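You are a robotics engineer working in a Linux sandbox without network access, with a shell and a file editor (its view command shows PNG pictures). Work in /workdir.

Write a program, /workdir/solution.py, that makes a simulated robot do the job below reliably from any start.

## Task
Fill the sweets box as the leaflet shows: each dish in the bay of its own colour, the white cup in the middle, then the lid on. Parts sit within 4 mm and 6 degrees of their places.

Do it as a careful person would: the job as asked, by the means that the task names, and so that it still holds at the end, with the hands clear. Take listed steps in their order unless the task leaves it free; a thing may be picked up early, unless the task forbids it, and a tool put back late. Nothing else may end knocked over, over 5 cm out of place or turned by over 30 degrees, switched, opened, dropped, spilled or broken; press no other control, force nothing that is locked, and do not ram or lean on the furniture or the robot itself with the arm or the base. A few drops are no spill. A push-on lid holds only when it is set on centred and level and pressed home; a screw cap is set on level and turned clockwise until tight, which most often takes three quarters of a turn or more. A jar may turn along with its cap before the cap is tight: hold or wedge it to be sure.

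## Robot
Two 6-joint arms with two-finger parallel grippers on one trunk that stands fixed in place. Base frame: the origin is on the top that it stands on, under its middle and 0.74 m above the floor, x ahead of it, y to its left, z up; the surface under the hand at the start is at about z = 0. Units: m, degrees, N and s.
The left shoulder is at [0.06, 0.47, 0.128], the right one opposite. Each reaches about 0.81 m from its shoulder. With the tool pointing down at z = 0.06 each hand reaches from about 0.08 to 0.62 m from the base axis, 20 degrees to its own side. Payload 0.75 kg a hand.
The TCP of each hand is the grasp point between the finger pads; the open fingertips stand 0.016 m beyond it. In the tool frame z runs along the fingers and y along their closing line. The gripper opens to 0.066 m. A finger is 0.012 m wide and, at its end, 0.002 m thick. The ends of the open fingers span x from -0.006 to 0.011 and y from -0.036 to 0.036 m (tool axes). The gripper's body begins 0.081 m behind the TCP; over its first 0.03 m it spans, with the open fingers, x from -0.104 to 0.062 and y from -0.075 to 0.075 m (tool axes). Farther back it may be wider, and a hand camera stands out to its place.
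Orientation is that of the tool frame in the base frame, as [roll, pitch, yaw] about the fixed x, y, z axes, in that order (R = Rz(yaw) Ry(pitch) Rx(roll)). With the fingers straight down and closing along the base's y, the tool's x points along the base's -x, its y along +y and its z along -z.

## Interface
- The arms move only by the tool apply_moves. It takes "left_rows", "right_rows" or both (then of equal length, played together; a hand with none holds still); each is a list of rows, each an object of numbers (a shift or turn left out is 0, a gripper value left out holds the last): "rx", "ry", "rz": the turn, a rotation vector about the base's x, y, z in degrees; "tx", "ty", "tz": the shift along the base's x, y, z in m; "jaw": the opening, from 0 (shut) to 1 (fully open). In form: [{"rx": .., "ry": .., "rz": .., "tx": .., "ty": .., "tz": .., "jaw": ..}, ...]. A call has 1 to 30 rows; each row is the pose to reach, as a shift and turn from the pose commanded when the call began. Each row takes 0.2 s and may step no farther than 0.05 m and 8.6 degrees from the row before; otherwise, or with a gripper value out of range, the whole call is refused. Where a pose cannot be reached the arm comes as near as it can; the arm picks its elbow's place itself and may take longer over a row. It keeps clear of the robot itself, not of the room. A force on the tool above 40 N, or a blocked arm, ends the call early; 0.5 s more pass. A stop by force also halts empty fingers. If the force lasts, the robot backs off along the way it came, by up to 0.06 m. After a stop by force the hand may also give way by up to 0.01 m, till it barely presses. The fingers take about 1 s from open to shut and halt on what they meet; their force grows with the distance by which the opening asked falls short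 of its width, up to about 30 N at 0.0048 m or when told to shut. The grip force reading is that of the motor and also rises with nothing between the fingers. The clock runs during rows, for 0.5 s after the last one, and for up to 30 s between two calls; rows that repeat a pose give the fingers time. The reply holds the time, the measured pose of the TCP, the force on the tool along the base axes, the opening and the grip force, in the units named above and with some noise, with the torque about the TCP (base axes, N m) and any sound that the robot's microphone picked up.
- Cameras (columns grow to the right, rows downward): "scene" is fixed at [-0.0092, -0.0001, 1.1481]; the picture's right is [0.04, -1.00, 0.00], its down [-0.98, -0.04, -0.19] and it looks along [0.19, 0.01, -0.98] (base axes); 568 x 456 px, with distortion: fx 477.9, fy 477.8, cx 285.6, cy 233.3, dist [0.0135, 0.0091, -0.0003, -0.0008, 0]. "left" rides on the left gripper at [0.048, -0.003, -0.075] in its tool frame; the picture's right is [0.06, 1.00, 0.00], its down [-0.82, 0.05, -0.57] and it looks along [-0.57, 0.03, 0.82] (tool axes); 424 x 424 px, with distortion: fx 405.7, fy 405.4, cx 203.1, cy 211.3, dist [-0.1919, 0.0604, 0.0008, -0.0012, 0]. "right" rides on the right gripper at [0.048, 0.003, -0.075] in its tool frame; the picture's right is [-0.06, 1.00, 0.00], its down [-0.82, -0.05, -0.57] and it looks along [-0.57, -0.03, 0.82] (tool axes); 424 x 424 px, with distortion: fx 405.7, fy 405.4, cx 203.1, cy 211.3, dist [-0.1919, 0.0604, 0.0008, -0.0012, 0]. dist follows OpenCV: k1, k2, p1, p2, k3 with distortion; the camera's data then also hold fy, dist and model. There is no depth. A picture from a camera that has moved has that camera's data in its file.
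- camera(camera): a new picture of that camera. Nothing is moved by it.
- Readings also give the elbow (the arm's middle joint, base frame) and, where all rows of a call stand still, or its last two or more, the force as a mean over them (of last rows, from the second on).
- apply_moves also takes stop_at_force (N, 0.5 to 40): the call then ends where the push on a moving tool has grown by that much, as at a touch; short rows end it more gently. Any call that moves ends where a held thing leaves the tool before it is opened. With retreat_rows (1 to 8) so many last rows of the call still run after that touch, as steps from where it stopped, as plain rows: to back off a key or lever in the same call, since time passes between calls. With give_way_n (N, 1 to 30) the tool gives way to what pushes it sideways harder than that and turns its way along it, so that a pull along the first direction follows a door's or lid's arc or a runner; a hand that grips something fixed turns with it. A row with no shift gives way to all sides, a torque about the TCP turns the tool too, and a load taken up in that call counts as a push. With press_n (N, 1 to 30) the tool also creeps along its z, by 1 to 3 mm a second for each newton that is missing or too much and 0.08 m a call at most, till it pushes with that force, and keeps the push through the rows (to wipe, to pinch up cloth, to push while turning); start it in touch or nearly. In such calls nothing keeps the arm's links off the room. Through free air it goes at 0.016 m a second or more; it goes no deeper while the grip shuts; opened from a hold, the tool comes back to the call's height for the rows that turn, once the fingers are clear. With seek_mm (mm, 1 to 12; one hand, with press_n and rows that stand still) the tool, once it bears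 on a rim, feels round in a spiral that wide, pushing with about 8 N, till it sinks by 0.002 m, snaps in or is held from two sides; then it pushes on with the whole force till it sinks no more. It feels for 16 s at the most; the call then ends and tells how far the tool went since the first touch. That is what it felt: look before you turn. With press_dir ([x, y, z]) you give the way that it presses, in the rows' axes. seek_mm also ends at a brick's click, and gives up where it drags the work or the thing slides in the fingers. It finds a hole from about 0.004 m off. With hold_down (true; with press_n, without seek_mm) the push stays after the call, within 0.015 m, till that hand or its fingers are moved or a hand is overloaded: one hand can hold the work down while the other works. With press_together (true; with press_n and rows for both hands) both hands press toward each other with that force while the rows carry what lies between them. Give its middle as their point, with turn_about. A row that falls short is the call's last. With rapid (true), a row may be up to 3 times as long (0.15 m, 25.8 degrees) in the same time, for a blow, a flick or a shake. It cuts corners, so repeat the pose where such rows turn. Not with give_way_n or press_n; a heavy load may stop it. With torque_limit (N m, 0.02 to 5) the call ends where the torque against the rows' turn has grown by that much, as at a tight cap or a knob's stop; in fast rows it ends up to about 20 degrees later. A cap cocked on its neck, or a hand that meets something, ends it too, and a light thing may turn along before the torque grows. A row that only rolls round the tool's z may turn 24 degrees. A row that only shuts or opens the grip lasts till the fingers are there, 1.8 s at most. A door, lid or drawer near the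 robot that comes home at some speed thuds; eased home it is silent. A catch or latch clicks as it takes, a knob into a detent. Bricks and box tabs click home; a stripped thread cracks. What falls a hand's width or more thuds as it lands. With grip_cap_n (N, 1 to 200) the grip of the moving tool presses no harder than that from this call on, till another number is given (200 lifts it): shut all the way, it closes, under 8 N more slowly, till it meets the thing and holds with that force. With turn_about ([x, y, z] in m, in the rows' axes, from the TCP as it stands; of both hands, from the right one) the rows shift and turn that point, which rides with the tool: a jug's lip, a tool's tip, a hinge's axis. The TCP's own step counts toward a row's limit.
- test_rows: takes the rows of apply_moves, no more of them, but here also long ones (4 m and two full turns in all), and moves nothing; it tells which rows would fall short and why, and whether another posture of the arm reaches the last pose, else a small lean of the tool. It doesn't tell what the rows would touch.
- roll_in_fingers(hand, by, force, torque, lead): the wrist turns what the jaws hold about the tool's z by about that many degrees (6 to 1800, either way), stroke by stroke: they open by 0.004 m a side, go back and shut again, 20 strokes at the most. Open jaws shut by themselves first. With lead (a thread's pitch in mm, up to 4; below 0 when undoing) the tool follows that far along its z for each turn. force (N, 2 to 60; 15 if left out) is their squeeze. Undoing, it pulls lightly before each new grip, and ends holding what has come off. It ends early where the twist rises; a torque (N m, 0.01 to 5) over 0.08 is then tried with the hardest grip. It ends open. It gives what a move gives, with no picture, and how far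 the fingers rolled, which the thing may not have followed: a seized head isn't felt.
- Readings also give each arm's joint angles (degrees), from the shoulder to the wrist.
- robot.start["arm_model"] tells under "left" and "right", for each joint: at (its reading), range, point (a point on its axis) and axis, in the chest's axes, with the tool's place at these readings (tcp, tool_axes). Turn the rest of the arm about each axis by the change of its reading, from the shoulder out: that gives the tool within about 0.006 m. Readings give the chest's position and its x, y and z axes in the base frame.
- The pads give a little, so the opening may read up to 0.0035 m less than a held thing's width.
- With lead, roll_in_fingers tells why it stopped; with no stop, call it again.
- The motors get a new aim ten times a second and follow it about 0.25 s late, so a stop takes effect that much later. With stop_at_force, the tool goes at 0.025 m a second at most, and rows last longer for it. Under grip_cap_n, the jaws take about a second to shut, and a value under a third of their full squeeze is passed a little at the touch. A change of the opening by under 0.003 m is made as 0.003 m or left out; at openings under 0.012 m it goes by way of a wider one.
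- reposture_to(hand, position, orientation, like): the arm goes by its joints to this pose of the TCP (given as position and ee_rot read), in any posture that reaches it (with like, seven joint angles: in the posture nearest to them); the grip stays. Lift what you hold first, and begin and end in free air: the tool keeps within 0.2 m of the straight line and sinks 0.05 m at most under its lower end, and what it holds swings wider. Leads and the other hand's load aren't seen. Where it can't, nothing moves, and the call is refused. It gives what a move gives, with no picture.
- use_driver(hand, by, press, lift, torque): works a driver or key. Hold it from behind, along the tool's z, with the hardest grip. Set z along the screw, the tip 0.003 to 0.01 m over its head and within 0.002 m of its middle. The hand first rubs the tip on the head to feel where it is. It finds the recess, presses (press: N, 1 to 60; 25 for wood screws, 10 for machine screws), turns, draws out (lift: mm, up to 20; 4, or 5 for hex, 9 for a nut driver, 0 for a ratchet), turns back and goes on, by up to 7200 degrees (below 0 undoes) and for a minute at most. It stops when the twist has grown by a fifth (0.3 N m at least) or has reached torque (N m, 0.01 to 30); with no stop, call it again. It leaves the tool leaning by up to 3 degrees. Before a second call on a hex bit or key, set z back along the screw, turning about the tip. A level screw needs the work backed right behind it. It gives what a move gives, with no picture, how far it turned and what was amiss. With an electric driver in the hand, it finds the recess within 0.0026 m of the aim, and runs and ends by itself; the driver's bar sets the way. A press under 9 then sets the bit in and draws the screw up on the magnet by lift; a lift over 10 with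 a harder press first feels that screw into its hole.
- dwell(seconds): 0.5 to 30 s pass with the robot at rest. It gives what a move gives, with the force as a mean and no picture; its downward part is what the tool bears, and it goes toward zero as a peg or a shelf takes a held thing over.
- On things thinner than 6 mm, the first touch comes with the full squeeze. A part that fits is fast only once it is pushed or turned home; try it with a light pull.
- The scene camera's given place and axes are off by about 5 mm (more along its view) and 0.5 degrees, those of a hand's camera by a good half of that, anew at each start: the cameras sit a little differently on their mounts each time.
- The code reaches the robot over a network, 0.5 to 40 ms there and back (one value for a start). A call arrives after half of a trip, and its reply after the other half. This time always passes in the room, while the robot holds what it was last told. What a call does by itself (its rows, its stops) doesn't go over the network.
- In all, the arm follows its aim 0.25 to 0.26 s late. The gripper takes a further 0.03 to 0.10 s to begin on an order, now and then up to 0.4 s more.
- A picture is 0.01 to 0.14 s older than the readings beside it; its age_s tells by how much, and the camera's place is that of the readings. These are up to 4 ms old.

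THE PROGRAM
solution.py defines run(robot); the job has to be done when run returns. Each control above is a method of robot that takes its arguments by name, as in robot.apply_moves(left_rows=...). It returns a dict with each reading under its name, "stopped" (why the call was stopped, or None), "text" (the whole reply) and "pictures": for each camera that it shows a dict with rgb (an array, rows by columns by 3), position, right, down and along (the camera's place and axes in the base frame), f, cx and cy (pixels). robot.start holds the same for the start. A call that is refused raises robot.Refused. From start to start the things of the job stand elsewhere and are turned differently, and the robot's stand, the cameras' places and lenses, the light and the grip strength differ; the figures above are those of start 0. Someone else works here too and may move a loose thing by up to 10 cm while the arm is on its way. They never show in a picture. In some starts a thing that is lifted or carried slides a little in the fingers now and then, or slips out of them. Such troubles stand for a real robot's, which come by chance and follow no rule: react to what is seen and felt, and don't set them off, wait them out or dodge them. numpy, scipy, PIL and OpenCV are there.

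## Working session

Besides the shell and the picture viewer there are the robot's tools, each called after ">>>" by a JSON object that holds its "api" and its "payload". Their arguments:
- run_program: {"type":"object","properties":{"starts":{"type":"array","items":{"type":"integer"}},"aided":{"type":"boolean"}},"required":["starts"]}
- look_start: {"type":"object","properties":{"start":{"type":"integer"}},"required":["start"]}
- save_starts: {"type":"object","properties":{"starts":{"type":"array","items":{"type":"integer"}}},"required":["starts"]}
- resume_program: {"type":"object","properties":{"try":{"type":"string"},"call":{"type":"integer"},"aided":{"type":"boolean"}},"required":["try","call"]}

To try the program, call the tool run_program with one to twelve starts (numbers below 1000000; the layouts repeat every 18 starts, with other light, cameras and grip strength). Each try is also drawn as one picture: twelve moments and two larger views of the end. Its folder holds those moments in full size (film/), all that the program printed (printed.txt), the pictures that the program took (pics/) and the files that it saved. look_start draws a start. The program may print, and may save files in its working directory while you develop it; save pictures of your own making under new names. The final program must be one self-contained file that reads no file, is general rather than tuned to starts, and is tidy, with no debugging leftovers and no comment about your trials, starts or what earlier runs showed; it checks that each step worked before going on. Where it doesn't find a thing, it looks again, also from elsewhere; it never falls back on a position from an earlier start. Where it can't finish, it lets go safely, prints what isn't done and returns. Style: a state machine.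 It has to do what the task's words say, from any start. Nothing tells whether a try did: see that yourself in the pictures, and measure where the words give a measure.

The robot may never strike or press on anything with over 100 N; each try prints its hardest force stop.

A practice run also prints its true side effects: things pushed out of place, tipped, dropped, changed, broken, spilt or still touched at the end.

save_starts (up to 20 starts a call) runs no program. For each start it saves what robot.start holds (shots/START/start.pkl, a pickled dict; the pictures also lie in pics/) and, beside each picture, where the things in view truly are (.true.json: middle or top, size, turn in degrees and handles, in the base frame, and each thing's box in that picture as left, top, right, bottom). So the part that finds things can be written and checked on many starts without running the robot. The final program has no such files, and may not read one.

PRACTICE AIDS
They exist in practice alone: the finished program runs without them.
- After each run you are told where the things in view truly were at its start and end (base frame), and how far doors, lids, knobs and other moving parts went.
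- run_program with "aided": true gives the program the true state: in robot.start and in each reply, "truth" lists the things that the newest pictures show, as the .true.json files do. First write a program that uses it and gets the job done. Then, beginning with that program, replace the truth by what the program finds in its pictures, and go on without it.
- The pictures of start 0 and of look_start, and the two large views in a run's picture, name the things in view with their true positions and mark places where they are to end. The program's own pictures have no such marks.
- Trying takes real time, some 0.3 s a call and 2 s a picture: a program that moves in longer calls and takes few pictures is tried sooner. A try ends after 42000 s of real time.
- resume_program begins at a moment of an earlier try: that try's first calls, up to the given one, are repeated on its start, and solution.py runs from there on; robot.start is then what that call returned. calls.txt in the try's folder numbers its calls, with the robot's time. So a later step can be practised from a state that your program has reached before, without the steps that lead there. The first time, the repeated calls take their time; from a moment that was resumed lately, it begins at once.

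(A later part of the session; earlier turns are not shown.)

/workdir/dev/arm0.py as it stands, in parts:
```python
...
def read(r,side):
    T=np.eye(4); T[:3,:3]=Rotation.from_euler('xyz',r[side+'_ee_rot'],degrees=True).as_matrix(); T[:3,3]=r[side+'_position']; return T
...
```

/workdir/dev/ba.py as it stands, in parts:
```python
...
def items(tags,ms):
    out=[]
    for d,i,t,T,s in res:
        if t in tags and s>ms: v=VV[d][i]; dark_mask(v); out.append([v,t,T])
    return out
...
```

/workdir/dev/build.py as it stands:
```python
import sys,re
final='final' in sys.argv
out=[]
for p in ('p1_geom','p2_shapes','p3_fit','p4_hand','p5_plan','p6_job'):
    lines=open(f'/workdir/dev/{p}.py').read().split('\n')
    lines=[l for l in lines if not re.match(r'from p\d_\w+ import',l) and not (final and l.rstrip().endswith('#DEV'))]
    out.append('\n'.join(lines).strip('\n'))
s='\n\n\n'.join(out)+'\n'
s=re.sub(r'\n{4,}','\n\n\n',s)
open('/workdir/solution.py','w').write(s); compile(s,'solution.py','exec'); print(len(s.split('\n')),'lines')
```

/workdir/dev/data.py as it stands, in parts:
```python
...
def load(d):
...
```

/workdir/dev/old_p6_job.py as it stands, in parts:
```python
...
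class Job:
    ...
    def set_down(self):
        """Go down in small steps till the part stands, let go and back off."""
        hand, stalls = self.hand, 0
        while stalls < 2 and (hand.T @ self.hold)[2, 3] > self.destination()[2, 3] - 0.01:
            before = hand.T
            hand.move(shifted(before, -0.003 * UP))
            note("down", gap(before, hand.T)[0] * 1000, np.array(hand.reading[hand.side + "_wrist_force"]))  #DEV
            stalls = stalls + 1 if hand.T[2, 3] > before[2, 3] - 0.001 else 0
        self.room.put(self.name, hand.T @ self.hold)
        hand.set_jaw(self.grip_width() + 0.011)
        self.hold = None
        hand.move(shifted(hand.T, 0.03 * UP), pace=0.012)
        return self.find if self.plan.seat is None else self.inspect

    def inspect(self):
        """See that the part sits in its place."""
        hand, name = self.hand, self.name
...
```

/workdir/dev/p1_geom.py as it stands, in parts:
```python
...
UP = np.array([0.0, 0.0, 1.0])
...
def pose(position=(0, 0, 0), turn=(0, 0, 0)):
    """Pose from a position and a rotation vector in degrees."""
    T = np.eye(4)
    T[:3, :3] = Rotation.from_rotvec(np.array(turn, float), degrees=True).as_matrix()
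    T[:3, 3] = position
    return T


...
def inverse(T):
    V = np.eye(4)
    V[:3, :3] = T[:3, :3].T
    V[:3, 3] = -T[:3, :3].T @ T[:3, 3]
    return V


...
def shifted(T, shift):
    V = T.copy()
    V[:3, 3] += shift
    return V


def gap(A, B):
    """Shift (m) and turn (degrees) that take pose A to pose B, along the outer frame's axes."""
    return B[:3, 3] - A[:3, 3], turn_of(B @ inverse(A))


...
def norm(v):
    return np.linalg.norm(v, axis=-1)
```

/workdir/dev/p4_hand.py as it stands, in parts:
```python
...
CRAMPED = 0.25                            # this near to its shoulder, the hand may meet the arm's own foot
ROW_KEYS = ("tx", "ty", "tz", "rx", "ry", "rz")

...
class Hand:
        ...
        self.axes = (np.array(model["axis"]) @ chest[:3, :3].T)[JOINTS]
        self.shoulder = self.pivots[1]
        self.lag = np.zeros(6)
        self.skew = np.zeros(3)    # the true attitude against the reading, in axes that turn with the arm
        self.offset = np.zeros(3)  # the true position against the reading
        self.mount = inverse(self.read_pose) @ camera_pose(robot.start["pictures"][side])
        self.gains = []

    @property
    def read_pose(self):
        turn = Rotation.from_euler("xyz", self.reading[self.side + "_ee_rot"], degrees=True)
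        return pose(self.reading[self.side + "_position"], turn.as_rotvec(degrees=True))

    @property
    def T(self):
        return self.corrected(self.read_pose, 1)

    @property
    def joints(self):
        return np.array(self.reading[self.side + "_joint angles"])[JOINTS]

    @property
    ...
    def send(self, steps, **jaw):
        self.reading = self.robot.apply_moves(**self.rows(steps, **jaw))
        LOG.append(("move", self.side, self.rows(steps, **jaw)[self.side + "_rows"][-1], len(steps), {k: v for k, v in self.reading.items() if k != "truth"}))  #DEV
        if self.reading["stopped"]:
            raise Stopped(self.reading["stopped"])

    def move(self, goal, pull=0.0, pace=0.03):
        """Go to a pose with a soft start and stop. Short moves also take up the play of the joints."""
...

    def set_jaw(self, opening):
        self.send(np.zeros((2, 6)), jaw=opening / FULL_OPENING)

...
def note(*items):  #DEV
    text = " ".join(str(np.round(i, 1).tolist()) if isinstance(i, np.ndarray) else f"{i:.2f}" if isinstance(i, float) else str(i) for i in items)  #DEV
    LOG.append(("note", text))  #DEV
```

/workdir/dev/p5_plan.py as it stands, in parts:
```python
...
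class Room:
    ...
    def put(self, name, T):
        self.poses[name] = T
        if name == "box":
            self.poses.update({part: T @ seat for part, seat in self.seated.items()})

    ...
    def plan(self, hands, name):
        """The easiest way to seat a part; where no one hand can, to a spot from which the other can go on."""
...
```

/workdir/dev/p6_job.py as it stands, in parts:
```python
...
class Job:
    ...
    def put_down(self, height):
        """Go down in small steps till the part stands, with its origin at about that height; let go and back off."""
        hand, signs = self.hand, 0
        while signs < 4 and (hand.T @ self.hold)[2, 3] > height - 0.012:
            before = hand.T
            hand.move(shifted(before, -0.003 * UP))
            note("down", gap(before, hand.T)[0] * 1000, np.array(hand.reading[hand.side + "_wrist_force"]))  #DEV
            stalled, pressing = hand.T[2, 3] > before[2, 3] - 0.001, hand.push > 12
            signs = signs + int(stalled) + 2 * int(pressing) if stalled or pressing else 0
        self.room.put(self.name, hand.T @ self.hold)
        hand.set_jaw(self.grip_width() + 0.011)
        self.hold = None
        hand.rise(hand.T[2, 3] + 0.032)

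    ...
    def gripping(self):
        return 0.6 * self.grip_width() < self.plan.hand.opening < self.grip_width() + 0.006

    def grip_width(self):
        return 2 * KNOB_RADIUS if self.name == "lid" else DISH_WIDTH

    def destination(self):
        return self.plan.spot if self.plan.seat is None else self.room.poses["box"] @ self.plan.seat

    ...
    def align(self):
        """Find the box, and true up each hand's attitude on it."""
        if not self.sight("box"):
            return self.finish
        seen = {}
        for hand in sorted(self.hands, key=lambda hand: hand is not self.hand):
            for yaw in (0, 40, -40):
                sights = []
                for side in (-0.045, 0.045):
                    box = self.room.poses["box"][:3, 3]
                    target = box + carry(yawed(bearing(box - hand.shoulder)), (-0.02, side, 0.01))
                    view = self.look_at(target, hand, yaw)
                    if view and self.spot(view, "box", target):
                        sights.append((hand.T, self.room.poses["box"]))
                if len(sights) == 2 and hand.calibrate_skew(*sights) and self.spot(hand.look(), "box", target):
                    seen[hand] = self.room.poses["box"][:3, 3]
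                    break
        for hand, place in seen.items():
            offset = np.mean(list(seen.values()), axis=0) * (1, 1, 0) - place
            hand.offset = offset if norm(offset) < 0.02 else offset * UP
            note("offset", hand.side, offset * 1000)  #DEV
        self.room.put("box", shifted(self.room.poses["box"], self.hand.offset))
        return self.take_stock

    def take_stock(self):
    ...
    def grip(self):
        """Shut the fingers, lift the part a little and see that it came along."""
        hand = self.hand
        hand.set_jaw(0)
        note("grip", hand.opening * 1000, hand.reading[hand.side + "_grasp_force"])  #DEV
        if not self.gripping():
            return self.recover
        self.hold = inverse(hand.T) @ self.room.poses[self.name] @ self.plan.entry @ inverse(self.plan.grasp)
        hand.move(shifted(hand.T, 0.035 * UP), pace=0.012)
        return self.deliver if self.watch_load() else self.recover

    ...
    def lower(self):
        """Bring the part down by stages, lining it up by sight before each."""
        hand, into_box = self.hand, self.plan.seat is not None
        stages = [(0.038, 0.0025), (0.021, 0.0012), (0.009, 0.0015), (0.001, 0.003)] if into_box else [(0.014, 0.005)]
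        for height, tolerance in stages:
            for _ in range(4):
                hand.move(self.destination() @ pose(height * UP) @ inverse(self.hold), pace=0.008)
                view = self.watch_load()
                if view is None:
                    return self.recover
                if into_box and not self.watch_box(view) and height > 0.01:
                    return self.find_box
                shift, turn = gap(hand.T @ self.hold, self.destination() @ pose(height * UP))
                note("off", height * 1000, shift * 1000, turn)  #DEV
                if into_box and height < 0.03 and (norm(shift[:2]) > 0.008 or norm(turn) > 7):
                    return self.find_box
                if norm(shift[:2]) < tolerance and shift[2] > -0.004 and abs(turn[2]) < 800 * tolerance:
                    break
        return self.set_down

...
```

```bash
cd /workdir/dev; cat > t30.py <<'E'
import pickle,sys,numpy as np
r=sys.argv[1]; a,b=map(int,sys.argv[2].split('-'))
L=pickle.load(open(f'/workdir/runs/{r}/log.pkl','rb'))
for i in range(a,min(b,len(L))):
    e=L[i]
    if e[0]=='note': print(i,e[1][:170])
    if e[0]=='move':
        s=e[1]; R=e[4]; row=e[2]
        print(i,'  move',s[0],e[3],'cmd',np.round([row[k]*1000 for k in('tx','ty','tz')],1),np.round([row[k] for k in('rx','ry','rz')],1),row.get('jaw',''),'pos',np.round(np.array(R[s+'_position'])*1000,1),'F',R[s+'_wrist_force'],'w',R[s+'_width'],R[s+'_grasp_force'],R['stopped'] or '')
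E
python t30.py 015_start11 1150-1203; echo; python t30.py 015_start14 855-906
```

```text
1151 track white 0.99 270 moved [-0.0, -0.0, 0.1] [-0.1, -0.0, 0.0]
1153 track box 0.96 377 moved [-0.2, -0.1, 0.2] [0.3, -0.1, 0.0]
1155 off 21.00 [0.2, 0.9, -2.0] [0.3, -0.0, 0.1]
1156   move r 4 cmd [  0.5   0.9 -14. ] [0.2 0.  0.4]  pos [361.3 -62.8  60.5] F [0.3, 0.6, 3.7] w 0.0502 32.8 
1159 track white 0.99 272 moved [0.0, 0.0, -0.1] [0.1, 0.0, 0.1]
1161 track box 0.93 401 moved [-0.4, -0.2, -0.1] [-0.0, 0.0, 0.1]
1163 off 9.00 [-0.0, -1.3, -0.1] [-0.3, 0.0, 0.1]
1164   move r 3 cmd [ 0.7 -1.6 -8. ] [-0.4 -0.2  0.2]  pos [361.2 -63.1  60.1] F [0.6, 1.6, 15.7] w 0.0502 32.9 
1167 track white 0.99 272 moved [-0.0, -0.0, 0.0] [-0.0, 0.0, 0.0]
1169 track box 0.93 402 moved [0.0, 0.1, -0.1] [0.1, -0.0, 0.1]
1171 off 1.00 [0.2, -0.9, -7.8] [-0.3, 0.2, -0.3]
1172   move r 3 cmd [ 0.2 -0.8 -7.8] [-0.3  0.2 -0.6]  pos [361.3 -63.5  59.7] F [-1.8, -2.8, 22.0] w 0.0502 32.9 
1175 track white 1.00 274 moved [-0.0, -0.0, 0.1] [0.1, -0.0, -0.0]
1177 track box 0.91 397 moved [0.2, -0.0, -0.1] [0.0, 0.0, -0.0]
1179 off 1.00 [0.3, -0.4, -7.5] [-0.6, 0.4, -0.2]
1180   move r 3 cmd [ 0.7 -0.  -7. ] [-0.5  0.3 -0.3]  pos [362.2 -63.   49.9] F [-9.6, -12.9, 16.7] w 0.0505 32.4 
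1183 track white 0.95 265 moved [0.1, 0.0, 1.8] [0.6, 0.2, -0.5]
1185 track box 0.93 449 moved [0.7, 0.9, 0.7] [-0.2, 0.2, -0.0]
1187 off 1.00 [0.3, 0.1, 1.2] [-0.6, -0.0, 0.8]
1188 STATE set_down white right 507.90
1189   move r 2 cmd [-0.3 -0.4 -3.5] [-0.1  0.1 -0. ]  pos [362.3 -62.9  49.9] F [-4.4, -5.1, 22.0] w 0.0502 32.7 
1191 down [0.1, 0.1, 0.0] [-4.4, -5.1, 22.0]
1192   move r 2 cmd [ 0.  0. -3.] [-0.  0. -0.]  pos [362.4 -62.8  49.8] F [-1.4, -0.3, 27.7] w 0.0502 33.0 
1194 down [0.1, 0.1, -0.1] [-1.4, -0.3, 27.7]
1195   move r 2 cmd [0. 0. 0.] [0. 0. 0.] 0.9393939393939393 pos [362.8 -62.8  49.7] F [2.4, 3.9, 8.5] w 0.058 0.0 stopped in row 1 (right hand): the force on the tool passed its limit at 40 N (the readings are from after the stop); the commanded pose is now the measured one
1196 STOP stopped in row 1 (right hand): the force on the tool passed its limit at 40 N (the readings are from after the stop); the commanded pose is now the measured one
1197 STATE recover white right 510.70
1198   move r 1 cmd [0. 0. 0.] [0. 0. 0.]  pos [362.8 -62.7  49.3] F [-5.6, -6.1, 1.5] w 0.0539 0.0 
1199 STATE put_aside white right 511.40
1200   move r 7 cmd [ 0.2  1.5 70.2] [ 1.1 -0.5  0.2]  pos [363.2 -62.4 102.4] F [1.3, 1.7, -6.2] w 0.0539 0.1 
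1202   move r 21 cmd [-262.2 -236.3    2.4] [-0.4 -0.2  6.3]  pos [ 103.4 -294.7  124.9] F [2.0, 7.0, 0.7] w 0.0539 0.1 

856 track pink 0.99 295 moved [-0.0, 0.0, 0.1] [0.1, 0.1, -0.0]
858 track box 0.91 183 moved [0.1, -0.3, 0.0] [-0.1, -0.0, -0.0]
860 off 21.00 [1.9, -1.9, 1.2] [-0.6, -0.2, 0.1]
861   move l 2 cmd [ 5.1 -1.6  1.1] [-1.1 -0.4  0.6]  pos [342.1 -20.1  61.4] F [-6.5, 12.2, -1.0] w 0.0503 23.0 
864 track pink 0.99 297 moved [0.0, -0.0, -0.0] [0.0, 0.1, -0.0]
866 track box 0.87 164 moved [-0.1, 0.4, 0.2] [0.1, 0.0, -0.0]
868 off 21.00 [-0.4, 0.8, 0.0] [0.1, -0.3, -0.2]
869   move l 4 cmd [ -2.5   0.1 -12.4] [ 0.5 -0.4 -0.5]  pos [342.1 -20.5  52.5] F [7.5, -13.7, 9.8] w 0.0503 22.8 
872 track pink 1.00 301 moved [-0.0, -0.0, -0.1] [-0.1, -0.1, -0.0]
874 track box 0.89 209 moved [0.2, -0.3, -0.0] [0.0, -0.1, 0.0]
876 off 9.00 [-0.3, 0.9, -3.0] [0.5, 0.3, -0.1]
877   move l 4 cmd [ -0.3   1.  -11. ] [ 0.  -0.  -0.2]  pos [342.3 -21.   52.1] F [2.2, -6.4, 16.5] w 0.0503 22.6 
880 track pink 1.00 300 moved [-0.0, 0.0, 0.0] [-0.1, -0.1, 0.0]
882 track box 0.93 219 moved [0.4, -0.8, -0.1] [-0.0, -0.0, -0.0]
884 off 1.00 [-0.1, 0.7, -10.7] [1.0, 0.7, 0.0]
885   move l 4 cmd [  0.3   4.5 -26.1] [2.7 1.7 0.1]  pos [341.9 -19.6  37.7] F [-11.4, 19.4, 18.7] w 0.0503 22.4 
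888 track pink 0.98 301 moved [-0.1, 0.0, 3.4] [-0.8, 0.4, 0.1]
890 track box 0.94 332 moved [-0.2, -0.4, 0.1] [-0.1, 0.1, -0.0]
892 off 1.00 [0.2, -1.2, 0.4] [0.1, -0.2, -0.2]
893 STATE set_down pink left 369.10
894   move l 2 cmd [ 0.4 -0.9 -3.6] [-0.4 -0.2  0.2]  pos [342.4 -20.4  37.3] F [-0.8, -0.6, 27.4] w 0.0503 23.2 
896 down [0.5, -0.8, -0.4] [-0.8, -0.6, 27.4]
897   move l 2 cmd [-0.  0. -3.] [-0.1 -0.  -0. ]  pos [342.5 -20.6  37.2] F [1.0, -4.5, 30.8] w 0.0503 23.4 
899 down [0.1, -0.2, -0.1] [1.0, -4.5, 30.8]
900   move l 2 cmd [0. 0. 0.] [0. 0. 0.] 0.9393939393939393 pos [343.8 -22.   36.5] F [0.5, -0.5, -3.2] w 0.0576 0.1 stopped in row 1 (left hand): the force on the tool passed its limit at 40 N (the readings are from after the stop); the commanded pose is now the measured one
901 STOP stopped in row 1 (left hand): the force on the tool passed its limit at 40 N (the readings are from after the stop); the commanded pose is now the measured one
902 STATE recover pink left 372.00
903   move l 1 cmd [0. 0. 0.] [0. 0. 0.]  pos [343.7 -21.9  36.5] F [2.0, -3.2, -0.6] w 0.0553 1.2 
904 STATE put_aside pink left 372.80
905   move l 7 cmd [ 0.7 -1.4 69.1] [-1.1 -0.6 -0.2]  pos [344.2 -22.8  93.5] F [1.0, -1.1, -5.2] w 0.0547 0.1 
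```

```bash
cd /workdir/dev; grep -n -E "STATE|plan|spot box|SEAT|LOST" ../runs/015_start16/notes.txt | cut -d: -f2- | head -70 | cut -c1-150; grep -E "track box" ../runs/015_start16/notes.txt | awk -F'[][]' '{split($2,a,","); if (a[1]*a[1]+a[2]*a[2]>6) print $0}'
```

```text
0 STATE prepare None left 0.00
9 STATE survey None right 11.00
12 STATE align None right 11.00
16 spot box 0.96 565 [366.2, -68.0, -1.9] 0.70 4.03
21 spot box 0.94 507 [366.2, -71.7, -4.4] 0.56 4.76
26 spot box 0.92 499 [367.5, -66.4, 1.5] 0.60 3.95
30 spot box 0.92 499 [360.3, -64.5, -1.2] -3.46 0.58
39 spot box 0.97 461 [364.2, -55.1, -4.0] -1.00 4.45
44 spot box 0.99 485 [360.6, -53.8, -10.7] -1.21 4.60
48 spot box 0.98 484 [357.9, -66.0, -3.7] 0.96 0.25
52 STATE take_stock None left 38.80
104 STATE choose None right 102.20
105 plan red left 3.69 [0.0, -24.0, 0.0] seat
106 STATE preview red right 102.20
118 STATE choose red left 114.50
119 plan red left 3.25 [0.0, 0.0, 0.0] [100.0, -80.0, 30.0]
120 STATE approach red left 114.50
143 STATE grip red left 127.50
151 STATE deliver red left 130.70
161 STATE lower red left 137.70
168 STATE set_down red left 140.30
193 STATE find red left 149.50
205 STATE choose red right 167.00
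206 plan red right 0.25 [0.0, -8.0, 0.0] seat
207 STATE preview red right 167.00
215 STATE approach red right 174.10
256 STATE grip red right 190.90
264 STATE deliver red right 195.10
276 STATE lower red right 202.70
341 STATE set_down red right 212.90
354 STATE inspect red right 218.60
365 SEAT red [1.0, 1.1, 0.8] [-0.5, 0.1, 0.1]
366 STATE choose red right 220.80
367 plan blue left 1.63 [0.0, -16.0, 0.0] seat
368 STATE preview blue right 220.80
383 STATE approach blue left 240.00
430 STATE grip blue left 258.60
438 STATE deliver blue left 261.90
450 STATE lower blue left 270.90
491 STATE set_down blue left 277.80
509 STATE inspect blue left 285.40
520 SEAT blue [0.0, -0.7, 0.3] [-0.0, 0.1, 0.3]
521 STATE choose blue left 287.70
522 plan green left 3.25 [0.0, 0.0, 0.0] [140.0, -60.0, 30.0]
523 STATE approach green left 287.70
546 STATE grip green left 298.60
554 STATE deliver green left 301.70
564 STATE lower green left 311.10
571 STATE set_down green left 313.50
599 STATE find green left 323.60
607 STATE choose green left 331.50
608 plan green right 0.25 [0.0, -8.0, 0.0] seat
609 STATE preview green left 331.50
623 STATE approach green right 348.90
646 STATE grip green right 358.90
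654 STATE deliver green right 362.00
664 STATE lower green right 366.90
705 STATE set_down green right 374.90
718 STATE inspect green right 380.50
729 SEAT green [0.5, 1.2, -0.4] [-0.2, -0.4, -0.2]
730 STATE choose green right 382.70
731 plan purple right 0.65 [0.0, 0.0, 0.0] seat
732 STATE preview purple right 382.70
742 STATE approach purple right 391.50
767 STATE grip purple right 407.30
775 STATE deliver purple right 410.80
789 STATE lower purple right 422.70
822 STATE set_down purple right 428.70
837 STATE inspect purple right 435.40
848 SEAT purple [0.5, 0.9, 0.2] [0.2, 0.0, 0.1]
116 track box 0.86 339 moved [53.5, -2.2, -0.4] [-0.4, -0.3, 0.1]
213 track box 0.97 355 moved [-0.6, 11.1, -2.1] [0.9, -0.1, -4.1]
359 track box 0.99 275 moved [3.7, 1.8, -0.7] [0.9, -0.5, -0.3]
381 track box 0.98 356 moved [2.9, -9.3, 2.6] [-0.3, 0.4, 4.4]
621 track box 0.95 435 moved [-7.1, 5.1, -1.3] [0.7, -0.4, -4.2]
740 track box 0.97 372 moved [1.7, -2.2, -1.0] [1.1, -0.4, 0.0]
952 track box 0.93 488 moved [4.1, -0.5, -0.8] [0.7, -0.4, 0.5]
1161 track box 0.96 548 moved [0.8, 4.8, 0.4] [0.6, -0.7, -0.4]
1352 track box 0.96 594 moved [-5.7, 2.4, -0.9] [0.8, -0.7, 0.3]
1525 track box 0.92 631 moved [-5.0, 3.1, 0.3] [0.6, -0.4, -0.1]
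```

```bash
cd /workdir/dev; head -16 ../runs/015_start16/notes.txt | cut -c1-150; python - <<'E'
import json,glob
for f in glob.glob('/workdir/shots/16/pics/*scene*.true.json'):
    d=json.load(open(f)); 
    for t in (d if isinstance(d,list) else d.get('things',d)):
        print(str(t)[:230])
E
grep -h -E "skew|offset" ../runs/015_*/notes.txt ../runs/013_*/notes.txt| cut -c1-120
```

```text
0 STATE prepare None left 0.00
2 mount left 0.97 149 [-1.6, -1.6, 1.3]
6 mount right 1.00 142 [-6.3, -1.6, 8.3]
9 STATE survey None right 11.00
11 leaflet 0.99 [568.0, -52.0, 0.0] 0.00
12 STATE align None right 11.00
16 spot box 0.96 565 [366.2, -68.0, -1.9] 0.70 4.03
21 spot box 0.94 507 [366.2, -71.7, -4.4] 0.56 4.76
26 spot box 0.92 499 [367.5, -66.4, 1.5] 0.60 3.95
28 skew right [2.5, 3.5, -4.0] 72.85 74.64
30 spot box 0.92 499 [360.3, -64.5, -1.2] -3.46 0.58
39 spot box 0.97 461 [364.2, -55.1, -4.0] -1.00 4.45
44 spot box 0.99 485 [360.6, -53.8, -10.7] -1.21 4.60
46 skew left [-4.0, 2.1, 2.1] 82.00 79.60
48 spot box 0.98 484 [357.9, -66.0, -3.7] 0.96 0.25
50 offset right [-1.2, -0.7, 1.2]
{'name': 'lacquer sweets box', 'centre': [0.351, -0.068, 0.01], 'size': [0.218, 0.189, 0.02], 'yaw': -91.0, 'tilt': 0, 'foot_top_z': [0.0, 0.02], 'box': [280, 216, 356, 293]}
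{'name': 'candied coconut dish', 'centre': [0.182, 0.249, 0.015], 'size': [0.088, 0.051, 0.03], 'yaw': -69.0, 'tilt': 0, 'foot_top_z': [0.0, 0.03], 'box': [171, 218, 204, 245]}
{'name': 'candied ginger dish', 'centre': [0.253, 0.358, 0.02], 'size': [0.088, 0.051, 0.03], 'yaw': 24.0, 'tilt': 13, 'foot_top_z': [0.0, 0.04], 'box': [155, 176, 183, 208]}
{'name': 'candied kumquat dish', 'centre': [0.455, 0.272, 0.025], 'size': [0.088, 0.051, 0.03], 'yaw': -49.0, 'tilt': 0, 'foot_top_z': [0.01, 0.04]}
{'name': 'candied lotus seed dish', 'centre': [0.171, 0.034, 0.015], 'size': [0.088, 0.051, 0.03], 'yaw': -81.0, 'tilt': 0, 'foot_top_z': [0.0, 0.03], 'box': [234, 264, 265, 294]}
{'name': 'candied tamarind dish', 'centre': [0.382, 0.364, 0.015], 'size': [0.088, 0.051, 0.03], 'yaw': -177.0, 'tilt': 0, 'foot_top_z': [0.0, 0.03], 'box': [190, 150, 218, 178]}
{'name': 'candied winter melon dish', 'centre': [0.352, 0.121, 0.025], 'size': [0.088, 0.051, 0.03], 'yaw': -23.0, 'tilt': 0, 'foot_top_z': [0.01, 0.04], 'box': [242, 194, 271, 223]}
{'name': 'melon seed cup', 'centre': [0.22, -0.262, 0.032], 'size': [0.059, 0.051, 0.043], 'yaw': -91.0, 'tilt': 0, 'foot_top_z': [0.01, 0.053], 'box': [342, 320, 367, 348]}
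{'name': 'sweets box lid', 'centre': [0.39, -0.408, 0.05], 'size': [0.211, 0.182, 0.079], 'yaw': -8.0, 'tilt': 0, 'foot_top_z': [0.01, 0.089], 'box': [420, 269, 495, 357]}
{'name': 'sweet dish board', 'centre': [0.375, 0.2, 0.005], 'size': [0.26, 0.3, 0.01], 'yaw': -90.0, 'tilt': 0, 'foot_top_z': [0.0, 0.01], 'box': [173, 139, 313, 260]}
{'name': 'sweets lid board', 'centre': [0.361, -0.329, 0.005], 'size': [0.26, 0.3, 0.01], 'yaw': -91.0, 'tilt': 0, 'foot_top_z': [0.0, 0.01], 'box': [329, 246, 483, 368]}
{'name': 'sweets box leaflet', 'centre': [0.648, -0.053, 0.133], 'size': [0.42, 0.193, 0.265], 'yaw': -92.0, 'tilt': 0, 'foot_top_z': [0.0, 0.265], 'box': [295, 55, 485, 238]}
28 skew right [2.5, 1.9, -5.2] 70.68 71.67
46 skew left [-2.4, -0.3, 1.1] 81.09 79.21
50 offset right [-1.1, 1.2, -0.2]
51 offset left [1.1, -1.2, 1.0]
28 skew right [3.2, 1.9, -3.5] 73.60 73.59
46 skew left [-0.9, 4.4, 1.6] 86.78 82.96
50 offset right [-1.1, -3.2, -0.1]
51 offset left [1.1, 3.2, 3.0]
28 skew right [-0.3, -0.7, 1.6] 76.45 75.96
44 skew left [-0.2, 0.0, -0.6] 74.03 74.24
48 offset right [0.4, -1.8, 1.4]
49 offset left [-0.4, 1.8, 1.2]
32 skew right [-0.7, -2.3, -0.1] 80.45 79.71
48 skew left [-0.8, -0.0, 2.8] 75.82 75.06
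52 offset right [2.8, -0.4, -1.8]
53 offset left [-2.8, 0.4, 1.6]
28 skew right [2.6, 2.9, -4.6] 74.16 73.00
44 skew left [-0.1, 0.4, 1.4] 64.47 64.50
48 offset right [-4.8, -0.8, 2.5]
49 offset left [4.8, 0.8, 1.8]
28 skew right [2.5, 3.5, -4.0] 72.85 74.64
46 skew left [-4.0, 2.1, 2.1] 82.00 79.60
50 offset right [-1.2, -0.7, 1.2]
51 offset left [1.2, 0.7, 3.7]
28 skew right [-2.3, -2.2, 4.8] 76.62 78.20
46 skew left [-1.5, -1.6, -1.3] 81.11 79.27
50 offset right [4.7, -0.8, -0.8]
51 offset left [-4.7, 0.8, 1.1]
28 skew right [-1.0, -2.8, 3.5] 76.79 76.76
44 skew left [0.2, -4.7, -5.6] 75.48 73.69
48 offset right [-0.2, -0.3, -0.5]
49 offset left [0.2, 0.3, -1.5]
28 skew right [-2.2, -1.6, 2.5] 70.77 72.66
46 skew left [2.2, -1.6, -6.4] 75.83 77.32
50 offset right [1.2, -6.0, -0.1]
51 offset left [-1.2, 6.0, -0.7]
30 skew right [-1.4, -3.6, 3.1] 75.93 75.46
48 skew left [-0.1, 3.0, -4.8] 85.22 87.42
52 offset right [2.9, -6.9, -0.9]
53 offset left [-2.9, 6.9, 3.8]
28 skew right [-1.6, 0.9, 1.3] 69.37 72.32
46 skew left [-0.1, 2.9, -3.9] 79.83 81.84
50 offset right [1.6, -8.7, -1.3]
51 offset left [-1.6, 8.7, 5.2]
28 skew right [1.8, 4.8, -6.3] 70.13 72.51
46 skew left [3.5, -2.4, -2.7] 48.82 50.51
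50 offset right [-9.8, -6.2, 0.5]
51 offset left [9.8, 6.2, 0.4]
28 skew right [2.7, 1.7, -6.1] 75.21 75.00
40 skew right [-0.5, 0.6, 2.5] 73.26 73.63
58 skew left [0.6, 2.7, 3.8] 68.05 69.98
62 offset right [-0.6, -3.6, 1.9]
63 offset left [0.6, 3.6, 0.2]
28 skew right [-0.8, -0.5, 1.1] 76.39 77.49
46 skew left [-2.1, -0.6, 0.8] 83.66 80.95
50 offset right [2.5, 0.0, -0.5]
51 offset left [-2.5, -0.0, 1.1]
28 skew right [1.8, 3.7, -3.4] 69.17 71.16
46 skew left [-3.7, 3.2, -0.1] 88.10 85.87
50 offset right [0.3, -2.4, 3.9]
51 offset left [-0.3, 2.4, 4.8]
28 skew right [-1.0, -2.7, 3.5] 75.75 75.31
44 skew left [0.2, -4.6, -5.4] 76.81 74.60
48 offset right [-0.4, -0.1, -0.6]
49 offset left [0.4, 0.1, -1.6]
```

```bash
cd /workdir/dev; python - <<'E'
import re
def sub(f,a,b):
    s=open(f).read(); assert s.count(a)==1,(f,a,s.count(a)); open(f,'w').write(s.replace(a,b))
sub('p4_hand.py','''ROW_KEYS =''','''STIFFNESS = 2000                          # N/m: about how the push grows as the aim sinks below what the tool touches
ROW_KEYS =''')
sub('p4_hand.py','''    def set_jaw(self, opening):''','''    def ease(self):
        """Take a downward push off the tool without lifting it."""
        if self.push > 6:
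            self.send([np.r_[(self.push - 3) / STIFFNESS * UP, 0, 0, 0]])

    def set_jaw(self, opening):''')
sub('p4_hand.py','''    @property
    def push(self):''','''    @property
    def squeeze(self):
        return self.reading[self.side + "_grasp_force"]

    @property
    def push(self):''')
sub('p6_job.py','''SWEEP =''','''TOUCH, FIRM = 12, 20      # N: readings of the push that mean contact, and as much as a part is given
SWEEP =''')
sub('p6_job.py','''        hand, signs = self.hand, 0
        while signs < 4 and (hand.T @ self.hold)[2, 3] > height - 0.012:
            before = hand.T
            hand.move(shifted(before, -0.003 * UP))
            note("down", gap(before, hand.T)[0] * 1000, np.array(hand.reading[hand.side + "_wrist_force"]))  #DEV
            stalled, pressing = hand.T[2, 3] > before[2, 3] - 0.001, hand.push > 12
            signs = signs + int(stalled) + 2 * int(pressing) if stalled or pressing else 0
        self.room.put(self.name, hand.T @ self.hold)
        hand.set_jaw(self.grip_width() + 0.011)
        self.hold = None
''','''        hand, stalls = self.hand, 0
        for _ in range(60):
            before, above = hand.T, (hand.T @ self.hold)[2, 3] - height
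            limit, patience = (FIRM, 7) if above > 0.003 else (TOUCH, 4)
            if hand.push > limit or stalls >= patience or above < -0.012:
                break
            hand.move(shifted(before, -0.003 * UP))
            note("down", gap(before, hand.T)[0] * 1000, np.array(hand.reading[hand.side + "_wrist_force"]))  #DEV
            stalls = stalls + 1 if hand.T[2, 3] > before[2, 3] - 0.001 else 0
        self.room.put(self.name, hand.T @ self.hold)
        self.hold = None
        hand.ease()
        hand.set_jaw(self.grip_width() + 0.011)
''')
sub('p6_job.py','''        return 0.6 * self.grip_width() < self.plan.hand.opening < self.grip_width() + 0.006
''','''        hand, width = self.plan.hand, self.grip_width()
        return 0.6 * width < hand.opening < width + 0.006 and hand.squeeze > 5
''')
sub('p6_job.py','''note("grip", hand.opening * 1000, hand.reading[hand.side + "_grasp_force"])''','''note("grip", hand.opening * 1000, hand.squeeze)''')
sub('p6_job.py','''                hand.move(self.destination() @ pose(height * UP) @ inverse(self.hold), pace=0.008)
''','''                goal = self.destination() @ pose(height * UP) @ inverse(self.hold)
                if hand.push > TOUCH:    # caught on a divider: go across by more, and press no harder
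                    goal = shifted(goal, gap(hand.T, goal)[0] * (1.5, 1.5, -1))
                hand.move(goal, pace=0.008)
''')
sub('p6_job.py','''                    seen[hand] = self.room.poses["box"][:3, 3]
                    break
        for hand, place in seen.items():
            offset = np.mean(list(seen.values()), axis=0) * (1, 1, 0) - place
            hand.offset = offset if norm(offset) < 0.02 else offset * UP
            note("offset", hand.side, offset * 1000)  #DEV
''','''                    seen[hand] = self.room.poses["box"]
                    break
        for hand, T in seen.items():
            shift, turn = np.mean([gap(T, other) for other in seen.values()], axis=0)
            agree = norm(shift) < 0.02 and norm(turn) < 5
            hand.offset = shift * (agree, agree, 0) - T[2, 3] * UP
            hand.skew = hand.skew + agree * turn * UP
            note("offset", hand.side, hand.offset * 1000, turn)  #DEV
''')
E
grep -h " grip " ../runs/01[35]_*/notes.txt | grep -v STATE | awk '{print $3,$4}' | sort -k2 -n | sed -n '1,4p;$p'; grep -h "^[0-9]* grip " ../runs/01[35]_*/notes.txt | awk '{print $3}' | sort -n | uniq -c; python build.py
```

```text
50.40 19.60
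50.40 19.70
50.40 19.90
50.40 20.10
50.20 33.60
      1 24.90
      3 25.00
      8 25.20
      2 25.30
      1 25.40
      1 25.60
     60 50.20
     38 50.30
     34 50.40
      1 53.60
1507 lines
```

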